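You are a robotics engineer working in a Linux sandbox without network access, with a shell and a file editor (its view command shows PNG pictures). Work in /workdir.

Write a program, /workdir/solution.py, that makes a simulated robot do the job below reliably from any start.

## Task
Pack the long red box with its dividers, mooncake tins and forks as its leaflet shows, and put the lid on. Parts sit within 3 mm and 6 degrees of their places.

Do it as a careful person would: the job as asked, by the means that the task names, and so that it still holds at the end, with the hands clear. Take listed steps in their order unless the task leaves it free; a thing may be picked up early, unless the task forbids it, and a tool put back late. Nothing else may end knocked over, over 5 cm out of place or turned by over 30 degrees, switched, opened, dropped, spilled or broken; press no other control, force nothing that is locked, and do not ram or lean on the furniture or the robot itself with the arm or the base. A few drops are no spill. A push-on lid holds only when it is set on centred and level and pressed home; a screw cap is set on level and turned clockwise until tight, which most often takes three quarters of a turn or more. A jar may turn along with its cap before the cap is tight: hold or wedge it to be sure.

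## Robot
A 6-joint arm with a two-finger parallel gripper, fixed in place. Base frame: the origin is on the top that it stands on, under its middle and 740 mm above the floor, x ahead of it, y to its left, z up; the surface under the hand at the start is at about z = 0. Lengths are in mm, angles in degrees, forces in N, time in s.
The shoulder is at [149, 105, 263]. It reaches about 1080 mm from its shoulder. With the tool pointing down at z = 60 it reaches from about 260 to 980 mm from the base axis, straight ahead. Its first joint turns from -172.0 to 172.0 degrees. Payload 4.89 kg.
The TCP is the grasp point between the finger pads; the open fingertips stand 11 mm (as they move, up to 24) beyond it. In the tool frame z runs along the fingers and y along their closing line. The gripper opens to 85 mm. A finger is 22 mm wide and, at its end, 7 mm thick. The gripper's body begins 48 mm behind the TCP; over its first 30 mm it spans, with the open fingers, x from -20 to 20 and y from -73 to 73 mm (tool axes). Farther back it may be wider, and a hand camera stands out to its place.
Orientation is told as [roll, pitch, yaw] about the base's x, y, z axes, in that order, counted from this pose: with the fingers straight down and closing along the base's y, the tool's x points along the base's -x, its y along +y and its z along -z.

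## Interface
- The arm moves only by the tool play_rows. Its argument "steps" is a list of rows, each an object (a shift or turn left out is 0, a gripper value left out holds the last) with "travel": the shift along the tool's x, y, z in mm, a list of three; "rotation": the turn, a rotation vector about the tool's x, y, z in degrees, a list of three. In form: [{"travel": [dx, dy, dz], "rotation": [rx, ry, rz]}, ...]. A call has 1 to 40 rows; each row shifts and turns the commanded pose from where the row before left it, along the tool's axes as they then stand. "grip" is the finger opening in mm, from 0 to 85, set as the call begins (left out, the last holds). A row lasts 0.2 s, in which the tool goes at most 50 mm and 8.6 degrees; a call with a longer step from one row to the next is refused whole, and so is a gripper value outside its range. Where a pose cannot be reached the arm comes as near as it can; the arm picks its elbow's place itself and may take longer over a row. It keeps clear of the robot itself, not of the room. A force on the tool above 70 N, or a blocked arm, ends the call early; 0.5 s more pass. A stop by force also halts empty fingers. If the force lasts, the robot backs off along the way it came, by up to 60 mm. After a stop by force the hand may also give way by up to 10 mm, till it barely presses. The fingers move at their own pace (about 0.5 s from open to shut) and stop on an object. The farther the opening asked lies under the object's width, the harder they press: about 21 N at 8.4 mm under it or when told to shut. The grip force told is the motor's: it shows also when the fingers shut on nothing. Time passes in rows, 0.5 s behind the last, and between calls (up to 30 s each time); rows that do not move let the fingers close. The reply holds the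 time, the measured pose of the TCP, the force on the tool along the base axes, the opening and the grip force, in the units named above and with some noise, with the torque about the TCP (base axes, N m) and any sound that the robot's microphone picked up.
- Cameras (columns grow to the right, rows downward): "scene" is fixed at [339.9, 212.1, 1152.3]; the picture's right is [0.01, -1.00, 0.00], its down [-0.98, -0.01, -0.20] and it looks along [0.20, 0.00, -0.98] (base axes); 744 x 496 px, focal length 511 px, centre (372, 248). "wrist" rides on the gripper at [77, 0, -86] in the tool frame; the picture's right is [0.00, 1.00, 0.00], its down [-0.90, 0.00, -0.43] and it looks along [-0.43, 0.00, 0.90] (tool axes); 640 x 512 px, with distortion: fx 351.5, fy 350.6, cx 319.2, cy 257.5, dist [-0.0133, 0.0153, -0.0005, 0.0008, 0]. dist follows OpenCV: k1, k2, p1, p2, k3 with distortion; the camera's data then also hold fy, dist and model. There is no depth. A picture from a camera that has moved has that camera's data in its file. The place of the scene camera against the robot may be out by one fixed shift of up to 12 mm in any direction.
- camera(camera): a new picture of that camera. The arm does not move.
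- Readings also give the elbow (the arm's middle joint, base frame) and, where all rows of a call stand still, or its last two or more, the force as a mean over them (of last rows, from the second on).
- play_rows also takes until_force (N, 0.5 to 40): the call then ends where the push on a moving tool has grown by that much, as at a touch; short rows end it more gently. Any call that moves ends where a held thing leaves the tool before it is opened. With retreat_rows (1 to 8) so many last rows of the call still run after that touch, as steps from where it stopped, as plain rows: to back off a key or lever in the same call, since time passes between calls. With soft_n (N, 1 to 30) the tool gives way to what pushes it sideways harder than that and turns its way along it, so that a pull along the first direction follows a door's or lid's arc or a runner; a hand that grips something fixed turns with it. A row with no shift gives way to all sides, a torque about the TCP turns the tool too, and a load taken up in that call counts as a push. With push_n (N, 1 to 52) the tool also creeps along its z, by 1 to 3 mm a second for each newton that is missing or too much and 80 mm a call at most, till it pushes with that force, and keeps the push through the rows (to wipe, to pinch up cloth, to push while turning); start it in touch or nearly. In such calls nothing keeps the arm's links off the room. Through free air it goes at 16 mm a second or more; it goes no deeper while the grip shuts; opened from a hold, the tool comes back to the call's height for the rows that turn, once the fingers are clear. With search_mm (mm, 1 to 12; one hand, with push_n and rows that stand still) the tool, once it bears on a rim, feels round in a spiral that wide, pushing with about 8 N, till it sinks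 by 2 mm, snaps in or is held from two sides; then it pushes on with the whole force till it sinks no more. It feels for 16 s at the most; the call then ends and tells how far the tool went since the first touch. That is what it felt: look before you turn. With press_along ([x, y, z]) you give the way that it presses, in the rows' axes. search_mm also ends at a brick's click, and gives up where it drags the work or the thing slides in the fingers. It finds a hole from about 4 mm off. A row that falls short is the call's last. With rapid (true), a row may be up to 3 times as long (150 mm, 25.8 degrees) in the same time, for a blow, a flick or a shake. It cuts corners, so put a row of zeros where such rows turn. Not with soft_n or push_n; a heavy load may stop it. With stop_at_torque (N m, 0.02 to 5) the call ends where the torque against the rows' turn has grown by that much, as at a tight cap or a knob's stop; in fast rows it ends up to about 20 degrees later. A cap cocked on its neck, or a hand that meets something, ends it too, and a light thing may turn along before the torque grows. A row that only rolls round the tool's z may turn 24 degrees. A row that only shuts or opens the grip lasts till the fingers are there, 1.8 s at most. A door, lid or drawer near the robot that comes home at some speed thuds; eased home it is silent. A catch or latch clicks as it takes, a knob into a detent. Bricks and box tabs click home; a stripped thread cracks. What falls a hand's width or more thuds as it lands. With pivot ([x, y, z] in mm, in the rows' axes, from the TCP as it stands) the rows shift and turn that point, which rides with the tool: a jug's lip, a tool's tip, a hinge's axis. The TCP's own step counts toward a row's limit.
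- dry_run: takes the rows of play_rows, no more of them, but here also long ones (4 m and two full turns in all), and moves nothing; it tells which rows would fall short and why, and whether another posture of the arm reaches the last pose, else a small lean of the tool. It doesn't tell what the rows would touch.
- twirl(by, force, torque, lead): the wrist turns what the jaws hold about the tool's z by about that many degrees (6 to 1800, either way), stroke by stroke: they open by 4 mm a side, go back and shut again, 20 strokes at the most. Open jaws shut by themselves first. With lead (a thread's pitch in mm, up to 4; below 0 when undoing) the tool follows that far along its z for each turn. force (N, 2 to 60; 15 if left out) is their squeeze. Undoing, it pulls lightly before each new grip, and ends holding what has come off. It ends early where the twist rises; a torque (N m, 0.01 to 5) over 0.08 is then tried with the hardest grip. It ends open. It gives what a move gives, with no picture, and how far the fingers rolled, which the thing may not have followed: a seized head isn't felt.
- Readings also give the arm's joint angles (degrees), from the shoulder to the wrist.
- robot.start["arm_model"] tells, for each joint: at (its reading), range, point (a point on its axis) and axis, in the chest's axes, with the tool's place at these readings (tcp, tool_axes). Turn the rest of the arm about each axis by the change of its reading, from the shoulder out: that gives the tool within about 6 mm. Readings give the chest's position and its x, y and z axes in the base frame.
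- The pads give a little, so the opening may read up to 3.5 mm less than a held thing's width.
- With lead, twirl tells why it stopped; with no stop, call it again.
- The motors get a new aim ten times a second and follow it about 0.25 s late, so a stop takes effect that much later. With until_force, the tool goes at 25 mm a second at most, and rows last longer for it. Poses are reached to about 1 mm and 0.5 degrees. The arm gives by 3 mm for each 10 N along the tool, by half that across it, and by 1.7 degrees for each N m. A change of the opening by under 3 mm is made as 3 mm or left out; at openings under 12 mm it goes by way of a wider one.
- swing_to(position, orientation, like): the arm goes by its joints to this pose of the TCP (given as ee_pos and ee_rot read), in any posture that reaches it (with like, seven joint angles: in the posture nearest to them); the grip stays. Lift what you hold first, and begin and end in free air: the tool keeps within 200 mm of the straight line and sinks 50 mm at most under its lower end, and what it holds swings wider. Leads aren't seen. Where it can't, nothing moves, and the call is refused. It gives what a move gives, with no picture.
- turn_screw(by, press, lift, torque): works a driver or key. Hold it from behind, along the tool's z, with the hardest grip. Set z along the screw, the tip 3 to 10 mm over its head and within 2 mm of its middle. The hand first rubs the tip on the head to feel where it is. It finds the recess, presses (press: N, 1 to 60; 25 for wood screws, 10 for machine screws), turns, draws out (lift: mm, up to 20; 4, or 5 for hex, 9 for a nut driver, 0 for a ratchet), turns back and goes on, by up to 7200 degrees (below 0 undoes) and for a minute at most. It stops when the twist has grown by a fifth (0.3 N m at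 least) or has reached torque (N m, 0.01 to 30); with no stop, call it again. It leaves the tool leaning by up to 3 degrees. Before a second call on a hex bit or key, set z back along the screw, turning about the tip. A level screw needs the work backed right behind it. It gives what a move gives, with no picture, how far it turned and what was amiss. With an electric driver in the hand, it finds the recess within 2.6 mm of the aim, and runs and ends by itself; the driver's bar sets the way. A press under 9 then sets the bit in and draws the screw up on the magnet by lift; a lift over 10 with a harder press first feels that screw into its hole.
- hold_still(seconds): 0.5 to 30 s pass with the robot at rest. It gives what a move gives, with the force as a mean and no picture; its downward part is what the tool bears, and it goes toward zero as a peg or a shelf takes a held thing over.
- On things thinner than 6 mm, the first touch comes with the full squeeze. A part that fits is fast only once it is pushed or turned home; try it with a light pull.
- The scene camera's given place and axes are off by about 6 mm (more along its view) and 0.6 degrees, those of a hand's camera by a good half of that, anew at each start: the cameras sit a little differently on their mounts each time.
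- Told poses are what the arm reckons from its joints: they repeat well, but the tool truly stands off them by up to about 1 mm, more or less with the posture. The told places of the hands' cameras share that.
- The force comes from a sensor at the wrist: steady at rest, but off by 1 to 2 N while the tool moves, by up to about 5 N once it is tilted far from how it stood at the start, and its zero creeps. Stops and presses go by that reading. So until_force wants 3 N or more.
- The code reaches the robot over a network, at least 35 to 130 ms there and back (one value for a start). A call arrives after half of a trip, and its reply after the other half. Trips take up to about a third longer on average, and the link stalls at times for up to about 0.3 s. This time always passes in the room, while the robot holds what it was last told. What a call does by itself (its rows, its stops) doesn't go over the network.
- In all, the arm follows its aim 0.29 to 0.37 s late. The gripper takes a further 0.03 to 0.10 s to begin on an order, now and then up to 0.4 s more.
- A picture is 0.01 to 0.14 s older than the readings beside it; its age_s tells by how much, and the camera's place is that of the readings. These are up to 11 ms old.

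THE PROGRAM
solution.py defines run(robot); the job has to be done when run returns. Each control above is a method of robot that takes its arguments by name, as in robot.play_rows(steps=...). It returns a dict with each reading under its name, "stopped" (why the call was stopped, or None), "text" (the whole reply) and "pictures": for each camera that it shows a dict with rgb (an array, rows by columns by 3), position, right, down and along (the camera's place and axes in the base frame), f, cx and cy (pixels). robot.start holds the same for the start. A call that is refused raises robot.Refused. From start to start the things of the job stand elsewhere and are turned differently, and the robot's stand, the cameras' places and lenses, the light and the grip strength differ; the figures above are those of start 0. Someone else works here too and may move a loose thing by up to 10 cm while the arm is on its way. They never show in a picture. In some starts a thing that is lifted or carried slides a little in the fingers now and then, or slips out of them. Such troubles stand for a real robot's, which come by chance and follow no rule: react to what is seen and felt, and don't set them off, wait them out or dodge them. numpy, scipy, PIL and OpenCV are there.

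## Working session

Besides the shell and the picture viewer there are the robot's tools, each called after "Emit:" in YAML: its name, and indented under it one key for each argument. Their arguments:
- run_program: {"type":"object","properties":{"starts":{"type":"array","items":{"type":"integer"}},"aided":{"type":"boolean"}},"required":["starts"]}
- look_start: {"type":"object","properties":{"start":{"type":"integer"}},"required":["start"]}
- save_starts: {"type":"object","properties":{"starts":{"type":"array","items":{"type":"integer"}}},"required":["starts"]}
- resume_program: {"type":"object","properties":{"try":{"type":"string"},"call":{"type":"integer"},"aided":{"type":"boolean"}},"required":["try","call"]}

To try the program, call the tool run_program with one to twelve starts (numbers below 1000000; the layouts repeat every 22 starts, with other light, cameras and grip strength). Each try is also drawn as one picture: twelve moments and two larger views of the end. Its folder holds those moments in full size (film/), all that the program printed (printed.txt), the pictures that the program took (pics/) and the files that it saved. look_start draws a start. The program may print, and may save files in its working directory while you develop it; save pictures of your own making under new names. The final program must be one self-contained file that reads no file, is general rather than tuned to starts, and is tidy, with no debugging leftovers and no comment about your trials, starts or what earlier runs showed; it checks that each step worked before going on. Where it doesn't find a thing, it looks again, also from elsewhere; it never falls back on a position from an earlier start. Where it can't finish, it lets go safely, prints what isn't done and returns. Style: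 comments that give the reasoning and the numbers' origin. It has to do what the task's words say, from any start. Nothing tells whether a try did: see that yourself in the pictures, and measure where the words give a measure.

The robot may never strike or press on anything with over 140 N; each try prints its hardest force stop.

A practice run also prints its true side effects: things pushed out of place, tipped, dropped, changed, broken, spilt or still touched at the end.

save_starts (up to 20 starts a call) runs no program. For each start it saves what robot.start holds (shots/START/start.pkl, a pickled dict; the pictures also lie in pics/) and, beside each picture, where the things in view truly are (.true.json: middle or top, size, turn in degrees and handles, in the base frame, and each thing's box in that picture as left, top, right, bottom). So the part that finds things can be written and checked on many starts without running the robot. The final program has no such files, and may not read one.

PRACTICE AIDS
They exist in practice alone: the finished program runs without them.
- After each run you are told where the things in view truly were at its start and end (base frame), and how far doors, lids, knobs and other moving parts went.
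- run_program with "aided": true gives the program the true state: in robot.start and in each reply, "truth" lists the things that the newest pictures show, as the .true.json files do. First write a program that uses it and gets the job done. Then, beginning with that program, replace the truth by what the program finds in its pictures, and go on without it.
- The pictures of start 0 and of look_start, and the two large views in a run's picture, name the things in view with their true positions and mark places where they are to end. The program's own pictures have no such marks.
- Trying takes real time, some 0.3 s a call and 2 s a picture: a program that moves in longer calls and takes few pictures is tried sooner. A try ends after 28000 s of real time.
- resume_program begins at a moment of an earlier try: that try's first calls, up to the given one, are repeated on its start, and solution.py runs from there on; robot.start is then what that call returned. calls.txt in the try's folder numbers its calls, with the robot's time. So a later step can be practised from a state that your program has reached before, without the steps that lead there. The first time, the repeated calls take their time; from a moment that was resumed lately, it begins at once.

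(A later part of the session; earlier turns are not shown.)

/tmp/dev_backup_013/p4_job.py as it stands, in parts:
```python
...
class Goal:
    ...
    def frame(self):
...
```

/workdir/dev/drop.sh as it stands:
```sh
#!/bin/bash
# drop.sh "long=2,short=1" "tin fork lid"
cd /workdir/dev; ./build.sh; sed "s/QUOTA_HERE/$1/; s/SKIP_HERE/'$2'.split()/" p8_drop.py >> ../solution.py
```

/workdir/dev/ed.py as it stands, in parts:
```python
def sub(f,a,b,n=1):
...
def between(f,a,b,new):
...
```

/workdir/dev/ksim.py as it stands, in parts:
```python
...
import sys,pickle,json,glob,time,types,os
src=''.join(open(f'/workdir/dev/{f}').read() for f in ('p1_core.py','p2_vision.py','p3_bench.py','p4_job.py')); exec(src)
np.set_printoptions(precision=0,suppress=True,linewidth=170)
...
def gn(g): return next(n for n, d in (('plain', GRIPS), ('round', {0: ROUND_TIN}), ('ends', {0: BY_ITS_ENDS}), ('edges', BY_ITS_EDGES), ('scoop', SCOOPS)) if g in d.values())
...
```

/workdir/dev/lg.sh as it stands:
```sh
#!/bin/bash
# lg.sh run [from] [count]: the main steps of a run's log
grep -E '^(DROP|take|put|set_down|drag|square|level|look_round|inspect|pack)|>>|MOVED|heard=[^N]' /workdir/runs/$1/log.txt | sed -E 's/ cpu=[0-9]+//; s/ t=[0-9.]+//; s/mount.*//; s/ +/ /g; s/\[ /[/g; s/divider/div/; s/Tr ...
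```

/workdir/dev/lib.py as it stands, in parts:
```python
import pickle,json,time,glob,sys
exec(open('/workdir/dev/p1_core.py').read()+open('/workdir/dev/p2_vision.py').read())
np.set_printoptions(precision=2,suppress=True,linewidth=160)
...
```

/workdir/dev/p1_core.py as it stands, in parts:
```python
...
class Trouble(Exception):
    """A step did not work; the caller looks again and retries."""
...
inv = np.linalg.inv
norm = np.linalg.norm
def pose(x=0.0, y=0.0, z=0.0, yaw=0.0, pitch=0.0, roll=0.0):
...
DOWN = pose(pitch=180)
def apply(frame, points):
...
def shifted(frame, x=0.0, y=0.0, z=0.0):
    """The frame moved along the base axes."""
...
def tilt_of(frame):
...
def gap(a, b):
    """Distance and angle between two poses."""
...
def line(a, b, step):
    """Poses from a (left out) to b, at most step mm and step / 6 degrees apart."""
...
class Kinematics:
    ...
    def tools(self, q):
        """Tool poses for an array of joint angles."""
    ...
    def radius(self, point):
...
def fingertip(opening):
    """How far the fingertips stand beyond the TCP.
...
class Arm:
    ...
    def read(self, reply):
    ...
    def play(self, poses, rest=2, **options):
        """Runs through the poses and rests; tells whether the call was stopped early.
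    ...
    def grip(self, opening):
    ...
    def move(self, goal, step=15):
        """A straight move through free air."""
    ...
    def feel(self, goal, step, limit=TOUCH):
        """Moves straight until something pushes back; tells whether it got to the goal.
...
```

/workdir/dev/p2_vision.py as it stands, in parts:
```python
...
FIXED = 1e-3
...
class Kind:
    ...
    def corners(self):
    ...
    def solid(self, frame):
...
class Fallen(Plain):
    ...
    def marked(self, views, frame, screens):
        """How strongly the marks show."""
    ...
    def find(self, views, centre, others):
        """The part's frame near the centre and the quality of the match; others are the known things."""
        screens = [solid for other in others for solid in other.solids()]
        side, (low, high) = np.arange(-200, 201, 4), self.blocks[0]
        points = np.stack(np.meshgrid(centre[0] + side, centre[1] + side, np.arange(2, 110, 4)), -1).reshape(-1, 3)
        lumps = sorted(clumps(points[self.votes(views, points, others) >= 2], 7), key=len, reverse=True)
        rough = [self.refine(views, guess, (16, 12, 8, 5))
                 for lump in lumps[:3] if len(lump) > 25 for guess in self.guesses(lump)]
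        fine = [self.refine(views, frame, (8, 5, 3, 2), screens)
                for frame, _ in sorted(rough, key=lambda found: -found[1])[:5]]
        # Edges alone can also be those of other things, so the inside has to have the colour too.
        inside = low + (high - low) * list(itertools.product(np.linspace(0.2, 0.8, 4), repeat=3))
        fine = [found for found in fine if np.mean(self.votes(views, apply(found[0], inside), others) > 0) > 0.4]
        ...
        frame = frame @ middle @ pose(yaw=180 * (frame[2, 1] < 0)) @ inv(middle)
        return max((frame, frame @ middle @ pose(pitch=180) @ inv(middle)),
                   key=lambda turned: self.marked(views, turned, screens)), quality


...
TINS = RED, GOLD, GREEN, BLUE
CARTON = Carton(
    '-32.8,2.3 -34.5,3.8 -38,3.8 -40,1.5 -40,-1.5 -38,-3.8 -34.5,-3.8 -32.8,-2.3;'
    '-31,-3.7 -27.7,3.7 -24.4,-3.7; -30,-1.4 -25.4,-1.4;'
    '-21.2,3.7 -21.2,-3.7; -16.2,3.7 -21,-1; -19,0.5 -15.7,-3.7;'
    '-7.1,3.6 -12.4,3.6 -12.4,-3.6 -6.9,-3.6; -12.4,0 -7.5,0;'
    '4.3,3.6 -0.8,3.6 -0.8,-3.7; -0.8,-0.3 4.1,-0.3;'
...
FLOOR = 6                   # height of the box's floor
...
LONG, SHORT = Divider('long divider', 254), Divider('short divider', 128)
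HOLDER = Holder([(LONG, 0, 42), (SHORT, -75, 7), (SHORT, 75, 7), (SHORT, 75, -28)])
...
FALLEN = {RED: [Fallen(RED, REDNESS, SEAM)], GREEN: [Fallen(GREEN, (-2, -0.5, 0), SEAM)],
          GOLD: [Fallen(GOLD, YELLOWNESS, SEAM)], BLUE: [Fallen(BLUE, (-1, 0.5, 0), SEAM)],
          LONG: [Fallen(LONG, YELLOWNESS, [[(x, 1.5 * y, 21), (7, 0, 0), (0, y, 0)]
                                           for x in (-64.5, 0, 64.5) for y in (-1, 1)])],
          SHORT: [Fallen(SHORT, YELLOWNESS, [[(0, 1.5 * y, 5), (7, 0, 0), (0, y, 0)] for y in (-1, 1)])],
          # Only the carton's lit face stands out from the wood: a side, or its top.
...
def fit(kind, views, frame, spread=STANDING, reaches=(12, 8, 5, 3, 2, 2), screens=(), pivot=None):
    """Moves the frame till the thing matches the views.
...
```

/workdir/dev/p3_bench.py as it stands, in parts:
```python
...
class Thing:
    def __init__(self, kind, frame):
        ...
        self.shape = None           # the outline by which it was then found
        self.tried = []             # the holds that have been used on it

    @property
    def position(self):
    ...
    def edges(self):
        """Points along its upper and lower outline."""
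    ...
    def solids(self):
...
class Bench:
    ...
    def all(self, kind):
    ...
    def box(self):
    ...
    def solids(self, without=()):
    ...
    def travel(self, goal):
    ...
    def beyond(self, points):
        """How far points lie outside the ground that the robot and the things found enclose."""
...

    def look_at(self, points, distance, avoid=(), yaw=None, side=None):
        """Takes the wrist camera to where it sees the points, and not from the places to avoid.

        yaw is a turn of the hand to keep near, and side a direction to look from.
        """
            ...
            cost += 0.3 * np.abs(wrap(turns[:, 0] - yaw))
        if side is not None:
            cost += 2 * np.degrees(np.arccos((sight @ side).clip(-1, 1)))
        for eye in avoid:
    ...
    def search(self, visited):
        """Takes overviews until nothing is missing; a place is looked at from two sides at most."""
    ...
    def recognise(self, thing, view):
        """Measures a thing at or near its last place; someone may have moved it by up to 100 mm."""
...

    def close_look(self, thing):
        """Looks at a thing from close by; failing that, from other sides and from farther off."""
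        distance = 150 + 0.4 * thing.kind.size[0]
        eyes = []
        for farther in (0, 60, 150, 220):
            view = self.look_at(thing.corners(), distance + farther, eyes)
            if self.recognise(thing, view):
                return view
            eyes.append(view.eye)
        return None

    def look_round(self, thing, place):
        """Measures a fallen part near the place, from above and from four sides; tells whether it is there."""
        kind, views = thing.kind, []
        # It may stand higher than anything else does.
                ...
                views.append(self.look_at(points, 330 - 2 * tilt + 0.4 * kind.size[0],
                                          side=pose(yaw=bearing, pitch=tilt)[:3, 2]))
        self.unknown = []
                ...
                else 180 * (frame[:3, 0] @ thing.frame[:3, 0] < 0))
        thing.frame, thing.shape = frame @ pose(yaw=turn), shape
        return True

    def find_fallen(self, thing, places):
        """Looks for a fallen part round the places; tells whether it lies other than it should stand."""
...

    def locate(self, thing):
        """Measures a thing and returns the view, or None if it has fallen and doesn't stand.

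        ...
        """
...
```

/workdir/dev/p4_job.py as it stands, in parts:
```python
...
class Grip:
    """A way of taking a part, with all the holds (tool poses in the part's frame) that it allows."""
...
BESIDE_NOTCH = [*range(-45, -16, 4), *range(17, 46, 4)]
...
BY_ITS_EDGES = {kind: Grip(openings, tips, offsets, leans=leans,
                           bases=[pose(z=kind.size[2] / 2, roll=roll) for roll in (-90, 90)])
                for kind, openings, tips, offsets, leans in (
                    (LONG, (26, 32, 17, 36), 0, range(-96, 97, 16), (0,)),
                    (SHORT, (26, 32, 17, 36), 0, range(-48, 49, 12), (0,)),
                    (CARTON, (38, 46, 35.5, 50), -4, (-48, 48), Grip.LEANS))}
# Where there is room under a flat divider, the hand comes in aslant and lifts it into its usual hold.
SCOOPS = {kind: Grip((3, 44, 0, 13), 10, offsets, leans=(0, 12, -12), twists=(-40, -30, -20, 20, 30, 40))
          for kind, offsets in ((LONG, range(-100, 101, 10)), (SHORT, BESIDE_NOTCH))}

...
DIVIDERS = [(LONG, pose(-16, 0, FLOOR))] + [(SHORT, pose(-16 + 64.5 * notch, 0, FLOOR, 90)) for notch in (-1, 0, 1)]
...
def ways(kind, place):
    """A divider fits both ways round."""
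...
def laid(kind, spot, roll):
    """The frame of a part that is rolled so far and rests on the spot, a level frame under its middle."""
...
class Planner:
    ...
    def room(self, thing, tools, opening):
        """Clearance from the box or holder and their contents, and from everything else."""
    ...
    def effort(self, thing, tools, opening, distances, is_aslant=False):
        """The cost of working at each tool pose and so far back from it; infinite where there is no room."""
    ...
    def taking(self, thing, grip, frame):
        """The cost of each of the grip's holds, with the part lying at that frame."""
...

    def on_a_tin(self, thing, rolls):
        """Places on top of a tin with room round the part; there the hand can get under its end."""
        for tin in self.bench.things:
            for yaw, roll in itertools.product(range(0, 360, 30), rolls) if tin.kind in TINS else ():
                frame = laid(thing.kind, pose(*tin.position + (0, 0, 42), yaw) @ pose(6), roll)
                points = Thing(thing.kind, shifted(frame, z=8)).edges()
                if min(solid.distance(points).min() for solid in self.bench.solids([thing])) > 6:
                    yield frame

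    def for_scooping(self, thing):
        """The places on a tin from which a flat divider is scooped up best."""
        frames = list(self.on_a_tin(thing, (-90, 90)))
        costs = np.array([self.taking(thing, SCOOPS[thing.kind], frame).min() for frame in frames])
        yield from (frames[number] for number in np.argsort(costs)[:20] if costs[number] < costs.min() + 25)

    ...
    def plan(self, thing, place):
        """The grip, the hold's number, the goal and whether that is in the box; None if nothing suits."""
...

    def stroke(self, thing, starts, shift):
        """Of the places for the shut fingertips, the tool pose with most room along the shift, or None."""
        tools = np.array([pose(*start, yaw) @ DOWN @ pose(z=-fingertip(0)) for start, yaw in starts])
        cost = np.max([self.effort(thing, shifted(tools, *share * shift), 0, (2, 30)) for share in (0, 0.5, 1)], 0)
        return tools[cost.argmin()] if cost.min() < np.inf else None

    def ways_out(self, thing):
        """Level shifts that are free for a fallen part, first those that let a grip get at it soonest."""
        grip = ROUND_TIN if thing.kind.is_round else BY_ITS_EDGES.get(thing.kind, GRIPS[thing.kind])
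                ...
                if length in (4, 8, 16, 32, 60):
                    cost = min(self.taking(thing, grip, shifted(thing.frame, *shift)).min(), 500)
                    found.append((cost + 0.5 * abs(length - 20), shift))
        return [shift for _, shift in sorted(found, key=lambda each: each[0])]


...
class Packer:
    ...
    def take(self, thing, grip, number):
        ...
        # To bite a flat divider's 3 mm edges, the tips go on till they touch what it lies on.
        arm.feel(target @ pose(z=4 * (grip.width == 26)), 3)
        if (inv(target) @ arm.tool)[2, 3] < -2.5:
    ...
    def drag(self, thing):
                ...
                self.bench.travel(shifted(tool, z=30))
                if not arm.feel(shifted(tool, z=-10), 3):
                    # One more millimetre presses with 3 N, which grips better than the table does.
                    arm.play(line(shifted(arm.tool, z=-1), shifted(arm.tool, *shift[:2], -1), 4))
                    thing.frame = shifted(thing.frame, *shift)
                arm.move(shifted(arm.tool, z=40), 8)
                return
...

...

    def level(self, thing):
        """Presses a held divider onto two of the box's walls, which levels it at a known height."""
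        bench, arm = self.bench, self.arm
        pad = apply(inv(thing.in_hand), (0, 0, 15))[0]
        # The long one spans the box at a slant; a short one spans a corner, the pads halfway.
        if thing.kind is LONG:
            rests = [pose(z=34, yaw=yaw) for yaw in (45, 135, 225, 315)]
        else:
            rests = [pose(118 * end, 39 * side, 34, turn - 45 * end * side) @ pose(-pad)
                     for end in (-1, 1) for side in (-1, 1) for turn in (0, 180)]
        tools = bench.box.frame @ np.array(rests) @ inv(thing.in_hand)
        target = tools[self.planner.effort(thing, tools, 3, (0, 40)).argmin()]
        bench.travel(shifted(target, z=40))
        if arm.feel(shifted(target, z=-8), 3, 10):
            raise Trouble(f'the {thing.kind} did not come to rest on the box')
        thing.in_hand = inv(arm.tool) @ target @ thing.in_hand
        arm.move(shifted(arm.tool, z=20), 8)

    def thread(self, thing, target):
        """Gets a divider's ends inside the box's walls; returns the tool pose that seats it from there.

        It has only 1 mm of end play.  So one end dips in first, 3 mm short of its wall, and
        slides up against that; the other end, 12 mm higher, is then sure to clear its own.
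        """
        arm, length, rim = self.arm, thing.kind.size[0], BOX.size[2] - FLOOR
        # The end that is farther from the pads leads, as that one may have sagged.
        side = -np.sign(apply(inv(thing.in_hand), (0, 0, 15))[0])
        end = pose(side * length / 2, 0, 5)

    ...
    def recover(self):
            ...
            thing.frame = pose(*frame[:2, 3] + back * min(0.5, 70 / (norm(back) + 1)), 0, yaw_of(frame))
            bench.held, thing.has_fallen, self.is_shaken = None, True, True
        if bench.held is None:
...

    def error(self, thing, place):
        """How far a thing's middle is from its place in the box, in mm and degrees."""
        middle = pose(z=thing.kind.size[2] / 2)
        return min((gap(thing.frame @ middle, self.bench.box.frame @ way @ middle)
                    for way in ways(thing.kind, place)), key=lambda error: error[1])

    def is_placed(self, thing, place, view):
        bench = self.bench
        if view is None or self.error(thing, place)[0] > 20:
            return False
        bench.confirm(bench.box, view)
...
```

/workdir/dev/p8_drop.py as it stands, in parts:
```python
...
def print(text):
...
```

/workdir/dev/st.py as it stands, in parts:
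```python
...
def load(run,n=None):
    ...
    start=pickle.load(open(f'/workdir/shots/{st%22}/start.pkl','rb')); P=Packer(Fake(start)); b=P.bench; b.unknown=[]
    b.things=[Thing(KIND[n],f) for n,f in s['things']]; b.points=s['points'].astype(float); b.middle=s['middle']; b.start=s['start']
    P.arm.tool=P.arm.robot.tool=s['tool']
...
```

View /tmp/m.png

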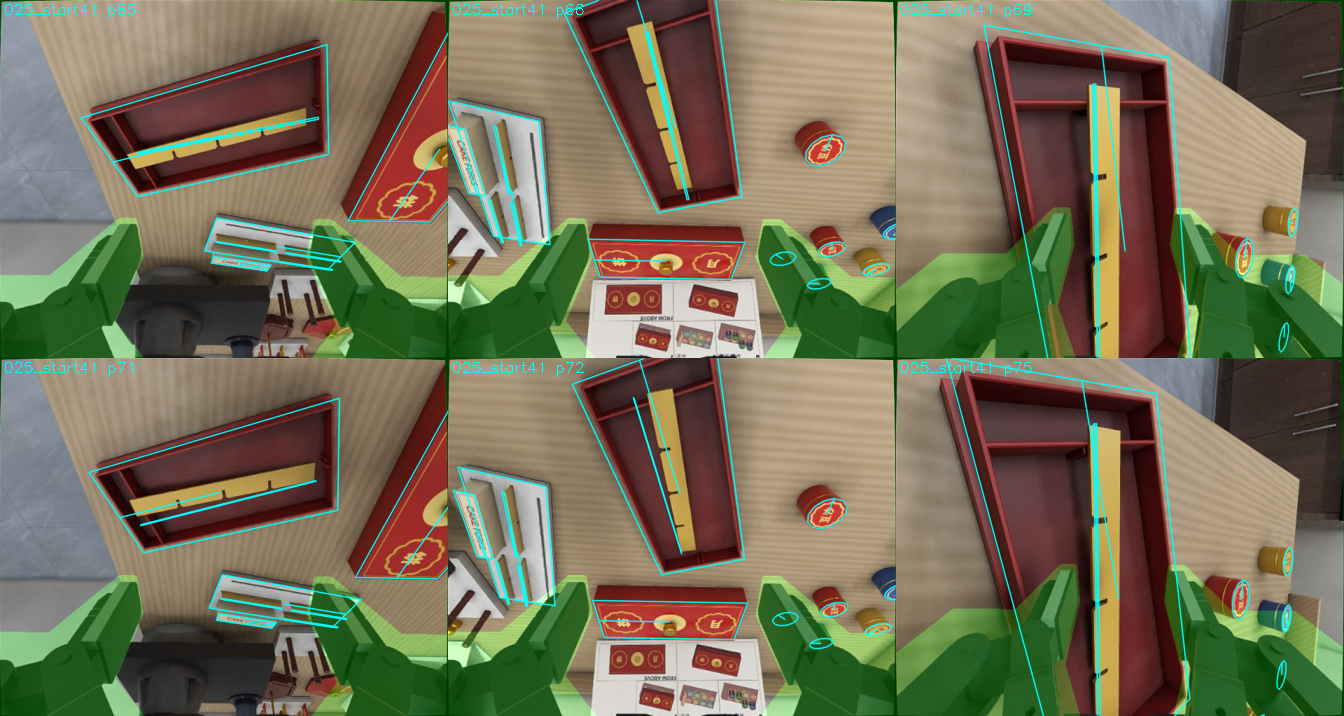

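```bash
cd /workdir/dev; sed -i "s/b.points=s\['points'\].astype(float);/b.points=s['points'].astype(float); [setattr(t,'has_fallen',f) for t,f in zip(b.things,s.get('fallen',[]))];/" st.py; cat > /tmp/a.py <<'EOF'
exec(open('st.py').read())
np.set_printoptions(precision=1)
for n in (1054,758,110):
    P=load('025_start43',n); b=P.bench; pl=P.planner
    for t in [t for t in b.things if t.has_fallen][-1:]:
        print(n,t.kind,t.middle,tilt_of(t.frame), 'low',t.corners()[:,2].min())
        g=BY_ITS_EDGES[t.kind]; tools=t.frame@g.aims; st=tools[:,2,2]<-.26
        e,r=pl.room(t,tools[st],g.wide); print('exact',e,'\nrough',r)
EOF
python - < /tmp/a.py
```

```text
1054 short divider [331.4 -82.2  15.5] 93.40911079874324 low 11.748419094889993
exact [-inf -inf -inf -inf -inf -inf -inf -inf -inf -inf -inf -inf -inf -inf -inf -inf -inf -inf] 
rough [-inf -inf -inf -inf -inf -inf -inf -inf -inf -inf -inf -inf -inf -inf -inf -inf -inf -inf]
758 short divider [401.5 -77.8   4. ] 81.09219900913693 low -0.41229848659463597
exact [ 0.2 -inf  0.4 -inf  0.6 -inf  0.7 -inf  0.9 -inf -1.2 -inf -4.3 -inf -6.4 -inf -inf -inf] 
rough [  0.2  -inf  -0.2  -inf -11.1  -inf -11.   -inf -10.9  -inf -10.6  -inf -10.4  -inf -10.1  -inf  -inf  -inf]
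110 long divider [360.1  34.3   2.7] 87.86389123297653 low 0.6644291218177119
exact [-inf  2.3 -inf  2.3 -inf  0.8 -inf -4.9 -inf -1.2 -inf  2.3  2.3  2.3  2.3 -inf -1.2 -inf -4.9 -inf  0.8 -inf  2.3 -inf  2.3 -inf] 
rough [-inf -2.4 -inf -3.2 -inf -4.1 -inf -4.9 -inf -5.7 -inf -6.6 -6.7 -6.7 -6.6 -inf -5.7 -inf -4.9 -inf -4.1 -inf -3.2 -inf -2.4 -inf]
```

```bash
cd /workdir/dev; cat ed.py; cat e.sh; cat > /tmp/e.py <<'EOF'
from ed import *
# D: nothing but a tin comes to stand on its head
sub('p2_vision.py', """        return max((frame, frame @ middle @ pose(pitch=180) @ inv(middle)),
                   key=lambda turned: self.marked(views, turned, screens)), quality
""", """        # From so low a fall, only a tin can come to stand on its head.
        return max((turned for turned in (frame, frame @ middle @ pose(pitch=180) @ inv(middle))
                    if self.is_round or turned[2, 2] > -0.7),
                   key=lambda turned: self.marked(views, turned, screens)), quality
""")
sub('p3_bench.py', """    def look_at(self, points, distance, avoid=(), yaw=None, side=None):""", """    def look_at(self, points, distance, avoid=(), yaw=None, sides=()):""")
sub('p3_bench.py', """and side a direction to look from.""", """and sides are directions to look from.""")
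sub('p3_bench.py', """        if side is not None:
            cost += 2 * np.degrees(np.arccos((sight @ side).clip(-1, 1)))""", """        if sides:
            cost += 2 * np.degrees(np.arccos(np.inner(sight, sides).max(1).clip(-1, 1)))""")
sub('p3_bench.py', """side=pose(yaw=bearing, pitch=tilt)[:3, 2]))""", """sides=[pose(yaw=bearing, pitch=tilt)[:3, 2]]))""")
between('p3_bench.py', "    def close_look(self, thing):", "    def look_round(", '''    def close_look(self, thing):
        """Looks at a thing from close by; failing that, from other sides and from farther off."""
        distance = 150 + 0.4 * thing.kind.size[0]
        # Only a slanting view shows whether a divider is right down in the box.
        is_in_box = isinstance(thing.kind, Divider) and thing.position[2] > FLOOR - 0.5
        sides, eyes = [(thing.frame @ pose(roll=roll))[:3, 2] for roll in (-20, 20) if is_in_box], []
        for farther in (0, 60, 150, 220):
            view = self.look_at(thing.corners(), distance + farther, eyes, sides=sides)
            if self.recognise(thing, view):
                return view
            eyes.append(view.eye)
        return None

''')
sub('p3_bench.py', """        thing.frame, thing.shape = frame @ pose(yaw=turn), shape
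        return True
""", """        frame, middle = frame @ pose(yaw=turn), pose(z=kind.size[2] / 2)
        # So narrow a face shows its roll only to 10 degrees; what is that nearly flat lies flat.
        if isinstance(kind, Divider) and abs(frame[2, 2]) < 0.2:
            frame = frame @ middle @ pose(roll=np.degrees(np.arctan(frame[2, 2] / frame[2, 1]))) @ inv(middle)
        thing.frame, thing.shape = frame, shape
        return True
""")
between('p3_bench.py', "    def locate(self, thing):", None, '''    def is_back(self, thing):
        """Whether a fallen divider has dropped back into its slot, where its like hide it from the side."""
        back = Thing(thing.kind, thing.origin)
        view = self.look_at(back.corners(), 250)
        screens = [solid for other in self.all(HOLDER) + [self.box] for solid in other.solids()]
        frame, quality, _ = fit(back.kind, [view], back.frame, (1, 1, FIXED, FIXED, FIXED, 0.5), (4, 3, 2), screens)
        return quality > 0.7 and gap(frame, back.frame)[0] < 2

    def locate(self, thing):
        """Measures a thing and returns the view, or None if it has fallen and doesn't stand.

        If it isn't near its last place, the table is searched.
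        """
        is_divider, searched = isinstance(thing.kind, Divider), 0
        if thing.has_fallen and is_divider and thing.shape is None and self.is_back(thing):
            thing.frame, thing.has_fallen = thing.origin, False
        if thing.has_fallen and self.find_fallen(thing, [thing.middle]):
            return None
        for _ in range(3):
            if thing not in self.lost:
                # A divider that lies flat can pass for one that stands.
                view = None if thing.has_fallen and is_divider else self.close_look(thing)
                if view is not None:
                    thing.has_fallen = False
                    return view
                # A tin on its side can roll a long way.
                ring = np.array([apply(pose(*thing.middle, turn), (220, 0, 0)) for turn in range(0, 360, 60)])
                before = thing.frame
                places = ring[np.argsort(self.beyond(ring))] if thing.has_fallen else [thing.middle]
                if thing.kind in FALLEN and self.find_fallen(thing, places):
                    return None
                if thing.frame is not before or thing.kind not in self.WANTED:
                    continue
                self.lost.append(thing)
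                self.mirages.append((thing.kind, thing.position))
            self.search([])
        raise Trouble(f'the {thing.kind} is not to be found')
'''.replace("is_divider, searched = isinstance(thing.kind, Divider), 0", "is_divider = isinstance(thing.kind, Divider)"))
sub('p4_job.py', "bench.held, thing.has_fallen, self.is_shaken = None, True, True", "bench.held, thing.shape, thing.has_fallen, self.is_shaken = None, None, True, True")
# edges and scoops
sub('p4_job.py', """                    (LONG, (26, 32, 17, 36), 0, range(-96, 97, 16), (0,)),
                    (SHORT, (26, 32, 17, 36), 0, range(-48, 49, 12), (0,)),
                    (CARTON, (38, 46, 35.5, 50), -4, (-48, 48), Grip.LEANS))}""",
"""                    (LONG, (26, 32, 17, 36), 0, range(-112, 113, 16), (0, 15, -15, 30, -30)),
                    (SHORT, (26, 32, 17, 36), 0, range(-60, 61, 12), (0, 15, -15, 30, -30)),
                    (CARTON, (38, 46, 35.5, 50), -4, (-48, 48), Grip.LEANS))}""")
sub('p4_job.py', "SCOOPS = {kind: Grip((3, 44, 0, 13), 10, offsets,", "# The shutting fingers push it out by up to 12 mm, so they start right down at its foot.\nSCOOPS = {kind: Grip((3, 44, 0, 13), 1, offsets,")
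between('p4_job.py', "    def stroke(self, thing, starts, shift):", "    def ways_out(", '''    def stroke(self, thing, starts, shift):
        """Of the places for the shut fingertips, the tool pose with most room along the shift, or None."""
        tools = np.array([pose(*start, yaw) @ pose(z=11 * np.sin(np.radians(abs(lean))), pitch=lean) @ DOWN
                          @ pose(z=-fingertip(0)) for start, yaw in starts for lean in (0, 15, -15, 30, -30)])
        cost = np.max([self.effort(thing, shifted(tools, *share * shift), 0, (2, 30)) for share in (0, 0.5, 1)], 0)
        return tools[cost.argmin()] if cost.min() < np.inf else None

''')
sub('p4_job.py', """                    cost = min(self.taking(thing, grip, shifted(thing.frame, *shift)).min(), 500)
                    found.append((cost + 0.5 * abs(length - 20), shift))""", """                    cost = min(self.taking(thing, grip, shifted(thing.frame, *shift)).min(), 500)
                    cost += 60 * sum(earlier @ shift > 0.8 * length * norm(earlier) for earlier in thing.dragged)
                    found.append((cost + 0.5 * abs(length - 25), shift))""")
sub('p3_bench.py', """        self.tried = []             # the holds that have been used on it
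""", """        self.tried = []             # the holds that have been used on it
        self.dragged = []           # and the shifts
""")
sub('p4_job.py', """                if not arm.feel(shifted(tool, z=-10), 3):
                    # One more millimetre presses with 3 N, which grips better than the table does.
                    arm.play(line(shifted(arm.tool, z=-1), shifted(arm.tool, *shift[:2], -1), 4))
                    thing.frame = shifted(thing.frame, *shift)
""", """                thing.dragged.append(shift)
                if not arm.feel(shifted(tool, z=-10), 3):
                    # The rubber pads grip better than the table does.
                    arm.play([arm.tool] * 4 + list(line(arm.tool, shifted(arm.tool, *shift), 3)),
                             push_n=5, press_along=(-arm.tool[2, :3]).tolist())
                    thing.frame = shifted(thing.frame, *shift)
""")
sub('p4_job.py', "arm.feel(target @ pose(z=4 * (grip.width == 26)), 3)", "arm.feel(target @ pose(z=6 * (grip.width == 26)), 3)")
between('p4_job.py', "    def level(self, thing):", "    def thread(", '''    def level(self, thing):
        """Stands a held divider on two of the box's walls and takes it anew, level and at a known height."""
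        bench, arm = self.bench, self.arm
        pad = apply(inv(thing.in_hand), (0, 0, fingertip(3)))
        # The long one spans the box at a slant; a short one spans a corner, the pads halfway.
        if thing.kind is LONG:
            rests = [pose(z=34, yaw=yaw) @ pose(x) for yaw in (45, 135, 225, 315) for x in (0, -20, 20)]
        else:
            rests = [pose(118 * end, 39 * side, 34, turn - 45 * end * side) @ pose(-np.clip(pad[0], -12, 12))
                     for end in (-1, 1) for side in (-1, 1) for turn in (0, 180)]
        rests = bench.box.frame @ np.array(rests)
        tools = shifted(rests @ inv(thing.in_hand), z=12 - pad[2])
        cost = self.planner.effort(thing, tools, thing.grip.loose, (0, 40))
        if cost.min() == np.inf:
            return
        rest, target = rests[cost.argmin()], tools[cost.argmin()]
        bench.travel(shifted(target, z=45))
        if arm.feel(shifted(target, z=-14), 3, 15):
            raise Trouble(f'the {thing.kind} did not come to rest on the box')
        arm.grip(thing.grip.loose)
        arm.feel(target, 3)
        arm.grip(thing.grip.tight)
        thing.in_hand = inv(arm.tool) @ rest
        if arm.opening < 1.5:
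            raise Trouble(f'the {thing.kind} fell off the box')
        arm.move(shifted(arm.tool, z=20), 8)

''')
between('p4_job.py', "    def error(self, thing, place):", "    def is_placed(", '''    def error(self, thing, place):
        """How far a thing's middle is from its place in the box, in mm and degrees.

        The long divider counts by its ends, which have to stand between the box's ribs.
        """
        spots = [pose(x, 0, thing.kind.size[2] / 2) for x in ((-127, 127) if thing.kind is LONG else (0,))]
        return min((max(gap(thing.frame @ spot, self.bench.box.frame @ way @ spot) for spot in spots)
                    for way in ways(thing.kind, place)), key=lambda error: error[1])

''')
EOF
```

```text
def sub(f,a,b,n=1):
    s=open(f).read(); assert s.count(a)>=1,(f,a); assert n==0 or s.count(a)==n,(f,a,s.count(a)); open(f,'w').write(s.replace(a,b))
def between(f,a,b,new):
    s=open(f).read(); i=s.index(a); j=s.index(b,i) if b else len(s); open(f,'w').write(s[:i]+new+s[j:])
#!/bin/bash
cd /workdir/dev; python - < /tmp/e.py && ./build.sh $1
```

```bash
cd /workdir/dev; sed -i 's/np.clip(pad\[0\], -12, 12)/np.clip(pad[0], -20, 20)/' /tmp/e.py; cat >> /tmp/e.py <<'EOF'
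sub('p3_bench.py', """                if thing.frame is not before or thing.kind not in self.WANTED:
                    continue
""", """                if thing.frame is not before:
                    continue
                if is_divider:
                    break
""")
sub('p4_job.py', "# The long one spans the box at a slant; a short one spans a corner, the pads halfway.", "# The long one spans the box at a slant; a short one spans a corner, with the pads in between.")
EOF
./e.sh; cat > /tmp/a.py <<'EOF'
exec(open('st.py').read())
np.set_printoptions(precision=1)
for run,n in (('025_start43',1054),('025_start43',758),('025_start43',110),('025_start41',160),('025_start41',368),('025_start41',278),('025_start42',195)):
    P=load(run,n); b=P.bench; pl=P.planner
    for t in [t for t in b.things if t.has_fallen][-1:]:
        fr=t.frame; mid=pose(z=13)
        if abs(fr[2,2])<.2: t.frame=fr@mid@pose(roll=np.degrees(np.arctan(fr[2,2]/fr[2,1])))@inv(mid)
        t0=time.time(); r=pl.plan(t,DIVIDERS[0 if t.kind is LONG else 3][1])
        print(n,t.kind,t.middle,f'{tilt_of(t.frame):.0f}', r and (gn(r[0]),r[0].holds[r[1]][:3,3],f'lean {tilt_of(t.frame@r[0].aims[r[1]]@DOWN):.0f}',r[3]),f'{time.time()-t0:.0f}s')
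EOF
python - < /tmp/a.py; ./drop.sh "long=1,short=1" "tin fork lid"
```

```text
2362 ../solution.py
1054 short divider [331.4 -82.2  15.5] 90 ('edges', array([-54.2, -26. ,  13. ]), 'lean 16', False) 37s
758 short divider [401.5 -77.8   4. ] 90 ('edges', array([ 48., -24.,  13.]), 'lean 1', False) 40s
110 long divider [360.1  34.3   2.7] 90 ('edges', array([ 41.8, -26. ,  13. ]), 'lean 15', False) 46s
160 long divider [ 482.9 -110.5   25.2] 90 ('edges', array([ 48., -24.,  13.]), 'lean 7', False) 101s
368 short divider [ 693.7 -127.3   44.1] 90 ('scoop', array([39.9, -0. , 27.1]), 'lean 61', True) 2s
278 long divider [ 694.1 -129.    44.2] 90 ('scoop', array([50. , -0. , 25.4]), 'lean 60', True) 2s
195 short divider [ 268.3 -254.2   21.5] 90 ('scoop', array([17. ,  0. , 25.4]), 'lean 52', True) 2s
2362 ../solution.py
```

```bash
cd /workdir/dev; cat > /tmp/e.py <<'EOF'
from ed import *
between('p4_job.py', "    def on_a_tin(self, thing, rolls):", "    def for_scooping(", '''    def on_a_tin(self, thing, rolls):
        """Places on top of a tin with room round the part; there the hand can get under its end."""
        tins = [tin for tin in self.bench.things if tin.kind in TINS and not tin.has_fallen]
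        solids = self.bench.solids([thing])
        for tin in sorted(tins, key=lambda tin: abs(self.kin.radius(tin.position) - 600))[:3]:
            for yaw, roll in itertools.product(range(0, 360, 30), rolls):
                frame = laid(thing.kind, pose(*tin.position + (0, 0, 42), yaw) @ pose(6), roll)
                points = Thing(thing.kind, shifted(frame, z=8)).edges()
                if min(solid.distance(points).min() for solid in solids) > 6:
                    yield frame

''')
sub('p4_job.py', """        costs = np.array([self.taking(thing, SCOOPS[thing.kind], frame).min() for frame in frames])
        yield from (frames[number] for number in np.argsort(costs)[:20] if costs[number] < costs.min() + 25)""",
"""        costs = np.array([self.taking(thing, SCOOPS[thing.kind], frame).min() for frame in frames])
        yield from (frames[number] for number in np.argsort(costs)[:16] if costs[number] < costs.min() + 25)""")
sub('p4_job.py', "(LONG, range(-100, 101, 10)), (SHORT, BESIDE_NOTCH))}", "(LONG, range(-100, 101, 20)), (SHORT, (-45, -35, -20, 20, 35, 45)))}")
EOF
./e.sh; python - < /tmp/a.py; ./drop.sh "long=1,short=1" "tin fork lid"
```

```text
2364 ../solution.py
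1054 short divider [331.4 -82.2  15.5] 90 ('edges', array([-54.2, -26. ,  13. ]), 'lean 16', False) 7s
758 short divider [401.5 -77.8   4. ] 90 ('edges', array([ 48., -24.,  13.]), 'lean 1', False) 7s
110 long divider [360.1  34.3   2.7] 90 ('edges', array([ 41.8, -26. ,  13. ]), 'lean 15', False) 11s
160 long divider [ 482.9 -110.5   25.2] 90 ('edges', array([ 48., -24.,  13.]), 'lean 7', False) 37s
368 short divider [ 693.7 -127.3   44.1] 90 ('scoop', array([39.9, -0. , 27.1]), 'lean 61', True) 1s
278 long divider [ 694.1 -129.    44.2] 90 ('scoop', array([-60. ,   0. ,  25.4]), 'lean 60', True) 1s
195 short divider [ 268.3 -254.2   21.5] 90 ('scoop', array([20. ,  0. , 25.4]), 'lean 52', True) 1s
2364 ../solution.py
```

Emit:
run_program:
  starts: [41,42,43,44]
  aided: true

```text
start 41: the program ran to its end; ended at 1025 s after 448 calls; force stops 1, the hardest at 70 N; side effects: none; picture: runs/026_start41/film.png
truly, at the start (base frame, mm): long red box middle [492.0, -103.0, 17.0], turned 106.0 degrees; long gold divider middle [254.0, -249.0, 18.0], turned -104.0 degrees; short gold divider middle [238.0, -168.0, 18.0], turned -104.0 degrees; short gold divider middle [201.0, -313.0, 18.0], turned -104.0 degrees; short gold divider middle [167.0, -304.0, 18.0], turned -104.0 degrees; fork carton middle [200.0, -158.0, 28.0], turned 166.0 degrees; red mooncake tin middle [697.0, -132.0, 21.0], turned 92.0 degrees; red mooncake tin middle [807.0, -363.0, 21.0], turned 114.0 degrees; gold mooncake tin middle [885.0, -90.0, 21.0], turned -177.0 degrees; gold mooncake tin middle [935.0, -437.0, 21.0], turned -121.0 degrees; green mooncake tin middle [837.0, -502.0, 21.0], turned 175.0 degrees; green mooncake tin middle [720.0, -398.0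, 21.0], turned 141.0 degrees; blue mooncake tin middle [905.0, -197.0, 21.0], turned -68.0 degrees; blue mooncake tin middle [902.0, -303.0, 21.0], turned 99.0 degrees; long red lid middle [479.0, -415.0, 32.0], turned 179.0 degrees; lantern post middle [80.0, -410.0, 53.0], turned 180.0 degrees
truly, at the end (base frame, mm): long red box middle [494.0, -101.0, 17.0], turned 106.0 degrees; long gold divider middle [499.0, -117.0, 19.0], turned 106.0 degrees; short gold divider middle [517.0, -179.0, 19.0], turned -164.0 degrees; short gold divider middle [499.0, -117.0, 19.0], turned -164.0 degrees; short gold divider middle [482.0, -56.0, 19.0], turned -163.0 degrees; fork carton middle [208.0, -166.0, 28.0], turned 166.0 degrees; red mooncake tin middle [699.0, -132.0, 21.0], turned 92.0 degrees; red mooncake tin middle [807.0, -363.0, 21.0], turned 114.0 degrees; gold mooncake tin middle [885.0, -90.0, 21.0], turned -177.0 degrees; gold mooncake tin middle [935.0, -437.0, 21.0], turned -121.0 degrees; green mooncake tin middle [837.0, -502.0, 21.0], turned 175.0 degrees; green mooncake tin middle [720.0, -398.0, 21.0], turned 141.0 degrees; blue mooncake tin middle [905.0, -197.0, 21.0], turned -68.0 degrees; blue mooncake tin middle [902.0, -303.0, 21.0], turned 99.0 degrees; long red lid middle [479.0, -415.0, 32.0], turned 179.0 degrees; divider holder middle [221.0, -246.0, 7.0], turned 165.0 degrees
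The box is packed and its lid is on.

start 42: the program ran to its end; ended at 979 s after 451 calls; force stops 1, the hardest at 70 N; side effects: none; picture: runs/026_start42/film.png
truly, at the start (base frame, mm): long red box middle [333.0, -168.0, 17.0], turned -42.0 degrees; long gold divider middle [132.0, -363.0, 18.0], turned -91.0 degrees; short gold divider middle [99.0, -288.0, 18.0], turned -91.0 degrees; short gold divider middle [96.0, -438.0, 18.0], turned -91.0 degrees; short gold divider middle [61.0, -437.0, 18.0], turned -91.0 degrees; fork carton middle [59.0, -287.0, 28.0], turned 179.0 degrees; red mooncake tin middle [872.0, -598.0, 21.0], turned 66.0 degrees; red mooncake tin middle [616.0, -498.0, 21.0], turned -26.0 degrees; gold mooncake tin middle [753.0, -109.0, 21.0], turned -6.0 degrees; gold mooncake tin middle [770.0, -511.0, 21.0], turned -173.0 degrees; green mooncake tin middle [701.0, -429.0, 21.0], turned 26.0 degrees; green mooncake tin middle [848.0, -390.0, 21.0], turned 55.0 degrees; blue mooncake tin middle [602.0, -202.0, 21.0], turned -81.0 degrees; blue mooncake tin middle [900.0, -174.0, 21.0], turned -60.0 degrees; long red lid middle [332.0, -444.0, 32.0], turned -179.0 degrees
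truly, at the end (base frame, mm): long red box middle [333.0, -166.0, 17.0], turned -42.0 degrees; long gold divider middle [321.0, -155.0, 19.0], turned 138.0 degrees; short gold divider middle [274.0, -112.0, 19.0], turned 48.0 degrees; short gold divider middle [321.0, -156.0, 19.0], turned -132.0 degrees; short gold divider middle [369.0, -199.0, 19.0], turned -132.0 degrees; fork carton middle [61.0, -288.0, 28.0], turned 179.0 degrees; red mooncake tin middle [872.0, -598.0, 21.0], turned 66.0 degrees; red mooncake tin middle [616.0, -498.0, 21.0], turned -26.0 degrees; gold mooncake tin middle [753.0, -109.0, 21.0], turned -6.0 degrees; gold mooncake tin middle [770.0, -511.0, 21.0], turned -173.0 degrees; green mooncake tin middle [701.0, -429.0, 21.0], turned 26.0 degrees; green mooncake tin middle [848.0, -390.0, 21.0], turned 55.0 degrees; blue mooncake tin middle [602.0, -203.0, 21.0], turned -81.0 degrees; blue mooncake tin middle [900.0, -174.0, 21.0], turned -60.0 degrees; long red lid middle [332.0, -444.0, 32.0], turned -179.0 degrees; divider holder middle [93.0, -364.0, 7.0], turned 179.0 degrees
The box is packed and its lid is on.

start 43: the program ran to its end; ended at 685 s after 361 calls; force stops 0; side effects: none; picture: runs/026_start43/film.png
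truly, at the start (base frame, mm): long red box middle [399.0, 188.0, 17.0], turned 121.0 degrees; long gold divider middle [360.0, -99.0, 18.0], turned -51.0 degrees; short gold divider middle [286.0, -62.0, 18.0], turned -51.0 degrees; short gold divider middle [379.0, -179.0, 18.0], turned -51.0 degrees; short gold divider middle [352.0, -201.0, 18.0], turned -51.0 degrees; fork carton middle [387.0, -33.0, 19.0], turned 52.0 degrees; red mooncake tin middle [923.0, 108.0, 21.0], turned 110.0 degrees; red mooncake tin middle [552.0, 490.0, 21.0], turned -93.0 degrees; gold mooncake tin middle [507.0, 314.0, 21.0], turned -38.0 degrees; gold mooncake tin middle [899.0, 197.0, 21.0], turned -39.0 degrees; green mooncake tin middle [827.0, 451.0, 21.0], turned -78.0 degrees; green mooncake tin middle [809.0, 287.0, 21.0], turned -53.0 degrees; blue mooncake tin middle [647.0, 313.0, 21.0], turned -33.0 degrees; blue mooncake tin middle [910.0, 356.0, 21.0], turned 45.0 degrees; long red lid middle [661.0, 27.0, 32.0], turned -128.0 degrees
truly, at the end (base frame, mm): long red box middle [314.0, 200.0, 17.0], turned 120.0 degrees; long gold divider middle [322.0, 187.0, 19.0], turned -60.0 degrees; short gold divider middle [354.0, 131.0, 19.0], turned -150.0 degrees; short gold divider middle [322.0, 186.0, 19.0], turned 29.0 degrees; short gold divider middle [290.0, 243.0, 19.0], turned 29.0 degrees; fork carton middle [387.0, -33.0, 19.0], turned 52.0 degrees; red mooncake tin middle [923.0, 108.0, 21.0], turned 110.0 degrees; red mooncake tin middle [552.0, 490.0, 21.0], turned -93.0 degrees; gold mooncake tin middle [507.0, 314.0, 21.0], turned -38.0 degrees; gold mooncake tin middle [899.0, 197.0, 21.0], turned -39.0 degrees; green mooncake tin middle [827.0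, 451.0, 21.0], turned -78.0 degrees; green mooncake tin middle [809.0, 287.0, 21.0], turned -53.0 degrees; blue mooncake tin middle [647.0, 313.0, 21.0], turned -33.0 degrees; blue mooncake tin middle [910.0, 356.0, 21.0], turned 45.0 degrees; long red lid middle [661.0, 27.0, 32.0], turned -128.0 degrees; divider holder middle [327.0, -125.0, 7.0], turned -141.0 degrees
The box is packed and its lid is on.

start 44: the program ran to its end; ended at 695 s after 356 calls; force stops 0; side effects: none; picture: runs/026_start44/film.png
truly, at the start (base frame, mm): long red box middle [456.0, 212.0, 17.0], turned -139.0 degrees; long gold divider middle [324.0, -121.0, 18.0], turned -36.0 degrees; short gold divider middle [243.0, -106.0, 18.0], turned -36.0 degrees; short gold divider middle [365.0, -193.0, 18.0], turned -36.0 degrees; short gold divider middle [345.0, -222.0, 18.0], turned -36.0 degrees; fork carton middle [355.0, -7.0, 19.0], turned -84.0 degrees; red mooncake tin middle [719.0, 235.0, 21.0], turned 99.0 degrees; red mooncake tin middle [758.0, 329.0, 21.0], turned 136.0 degrees; gold mooncake tin middle [555.0, 476.0, 21.0], turned 153.0 degrees; gold mooncake tin middle [742.0, 489.0, 21.0], turned -62.0 degrees; green mooncake tin middle [936.0, 322.0, 21.0], turned 33.0 degrees; green mooncake tin middle [822.0, 285.0, 21.0], turned 153.0 degrees; blue mooncake tin middle [804.0, 170.0, 21.0], turned 85.0 degrees; blue mooncake tin middle [1013.0, 226.0, 21.0], turned 84.0 degrees; long red lid middle [588.0, -30.0, 32.0], turned -142.0 degrees
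truly, at the end (base frame, mm): long red box middle [457.0, 213.0, 17.0], turned -139.0 degrees; long gold divider middle [470.0, 223.0, 19.0], turned 41.0 degrees; short gold divider middle [518.0, 266.0, 19.0], turned -50.0 degrees; short gold divider middle [469.0, 224.0, 19.0], turned -49.0 degrees; short gold divider middle [421.0, 182.0, 19.0], turned -50.0 degrees; fork carton middle [355.0, -7.0, 19.0], turned -84.0 degrees; red mooncake tin middle [719.0, 235.0, 21.0], turned 99.0 degrees; red mooncake tin middle [758.0, 329.0, 21.0], turned 136.0 degrees; gold mooncake tin middle [555.0, 476.0, 21.0], turned 153.0 degrees; gold mooncake tin middle [742.0, 489.0, 21.0], turned -62.0 degrees; green mooncake tin middle [936.0, 322.0, 21.0], turned 33.0 degrees; green mooncake tin middle [822.0, 285.0, 21.0], turned 153.0 degrees; blue mooncake tin middle [804.0, 170.0, 21.0], turned 85.0 degrees; blue mooncake tin middle [1013.0, 226.0, 21.0], turned 84.0 degrees; long red lid middle [588.0, -30.0, 32.0], turned -142.0 degrees; divider holder middle [300.0, -156.0, 7.0], turned -126.0 degrees
The box is packed and its lid is on.
```

```bash
cd /workdir/runs; for r in 026_start41 026_start42; do grep -n "play_rows" $r/log.txt | grep -v "FORCE" | cut -c1-260; done; for r in 026_start4[1-4]; do echo $r; ../dev/lg.sh $r 1 200 130 | grep -v '^level\|^look_round\|^put\|^pack\|^inspect\|^DROP\|plain.*tool lean' | sed -E 's/ at \[[^]]*\] yaw [-0-9.]+//; s/hold.*tool//; s/ to \[.*//' | tr '\n' ';' | cut -c1-1500; echo; done
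```

```text
291:  #270 play_rows t=615.1 pos=[684.0, -349.8, 105.4] open=15.2 F=[-0.5, 1.7, -0.6] stopped=stopped in row 14: the held thing left the tool; the commanded pose is now the measured one heard=None []
482:  #390 play_rows t=895.3 pos=[274.2, -215.4, 40.3] open=26.0 F=[1.1, 0.3, 3.7] stopped=stopped in row 2: the force on the tool passed its limit at 70 N (the readings are from after the stop); the commanded pose is now the measured one heard=None []
270:  #218 play_rows t=455.7 pos=[243.8, -244.0, 23.9] open=25.9 F=[-0.9, 1.8, 0.3] stopped=stopped in row 3: the force on the tool passed its limit at 70 N (the readings are from after the stop); the commanded pose is now the measured one heard=None []
589:  #371 play_rows t=805.0 pos=[141.3, -407.2, 39.7] open=17.3 F=[-1.0, 0.8, 2.4] stopped=stopped in row 3: the held thing left the tool; the commanded pose is now the measured one heard=None []
026_start41
take #76 long div FALLEN tilt 90 edges  lean 0;set_down #86 long div open 26.0;take #103 long div FALLEN tilt 90 scoop  lean 60; >> long div: 0.7 mm and 0.1 degrees from its place;take #166 short div FALLEN tilt 90 edges  lean 10;set_down #176 short div open 26.5;take #193 short div FALLEN tilt 90 scoop  lean 70; >> short div: 0.2 mm and 0.3 degrees from its place;take #259 short div FALLEN tilt 90 edges  lean 0;set_down #269 short div open 26.5; >> a move ended early: stopped in row 14: the held thing left the tool; the commanded pose is now the measured one;take #285 short div FALLEN tilt 90 edges  lean 0;set_down #296 short div open 26.0;take #313 short div FALLEN tilt 90 scoop  lean 51; >> short div: 0.3 mm and 0.1 degrees from its place; MOVED short div [6. 9.7 0. 0. 0. -0.8];take #381 short div FALLEN tilt 90 edges  lean 7;set_down #391 short div open 26.0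;take #408 short div FALLEN tilt 90 scoop  lean 70; >> short div: 0.6 mm and 0.3 degrees from its place; >> long div: 0.3 mm and 0.5 degrees from its place; >> short div: 0.5 mm and 0.0 degrees from its place; >> short div: 0.3 mm and 0.1 degrees from its place; >> short div: 0.4 mm and 3.2 degrees from its place; >> The box is packed and its lid is on.;

026_start42
 >> long div: 0.1 mm and 0.4 degrees from its place; >> short div: 0.4 mm and 0.4 degrees from its place;take #209 short div FALLEN tilt 90 edges  lean 0;set_down #219 short div open 25.9;take #297 short div FALLEN tilt 90 scoop  lean 70; >> short div: 0.2 mm and 0.5 degrees from its place;take #365 short div FALLEN tilt 90 edges  lean 6; >> the fingers did not shut on the short div;take #384 short div FALLEN tilt 90 edges  lean 5;set_down #394 short div open 25.9;take #411 short div FALLEN tilt 90 scoop  lean 70; >> short div: 0.1 mm and 0.2 degrees from its place; >> long div: 0.3 mm and 1.8 degrees from its place; >> short div: 0.1 mm and 0.3 degrees from its place; >> short div: 0.4 mm and 0.3 degrees from its place; >> short div: 0.2 mm and 2.0 degrees from its place; >> The box is packed and its lid is on.;

026_start43
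 MOVED box [-0.3 -8.7 0. 0. 0. -0.1]; MOVED box [53.2 73. 0. 0. 0. -0.1];take #109 long div FALLEN tilt 90 scoop  lean 51; >> the box was not where it had been; >> long div: 0.4 mm and 0.4 degrees from its place; >> short div: 0.2 mm and 0.6 degrees from its place;take #248 short div FALLEN tilt 90 scoop  lean 62; >> the box was not where it had been; >> short div: 0.2 mm and 0.6 degrees from its place; >> short div: 0.5 mm and 0.4 degrees from its place; >> long div: 0.1 mm and 0.8 degrees from its place; >> short div: 0.0 mm and 1.0 degrees from its place; >> short div: 0.5 mm and 0.8 degrees from its place; >> The box is packed and its lid is on.;

026_start44
 >> long div: 0.4 mm and 0.5 degrees from its place; >> short div: 0.8 mm and 0.4 degrees from its place; >> short div: 0.0 mm and 0.2 degrees from its place; >> short div: 0.1 mm and 0.4 degrees from its place; >> long div: 0.2 mm and 0.5 degrees from its place; >> short div: 0.6 mm and 0.6 degrees from its place; >> short div: 0.3 mm and 0.3 degrees from its place; >> The box is packed and its lid is on.;
```

```bash
cd /workdir/dev; cat > /tmp/e.py <<'EOF'
from ed import *
sub('p4_job.py', """        arm.feel(target @ pose(z=6 * (grip.width == 26)), 3)
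        if (inv(target) @ arm.tool)[2, 3] < -2.5:
            raise Trouble(f'the fingers met something on their way to the {thing.kind}')
""", """        is_free = arm.feel(target @ pose(z=6 * (grip.width == 26)), 3)
        if (inv(target) @ arm.tool)[2, 3] < -2.5:
            raise Trouble(f'the fingers met something on their way to the {thing.kind}')
        if not is_free:
            # The tips come forward as they shut, and would jam.
            arm.move(arm.tool @ pose(z=-1.2))
""")
EOF
./e.sh; ./drop.sh "tin=0.75" "fork lid"
```

```text
2367 ../solution.py
2367 ../solution.py
```

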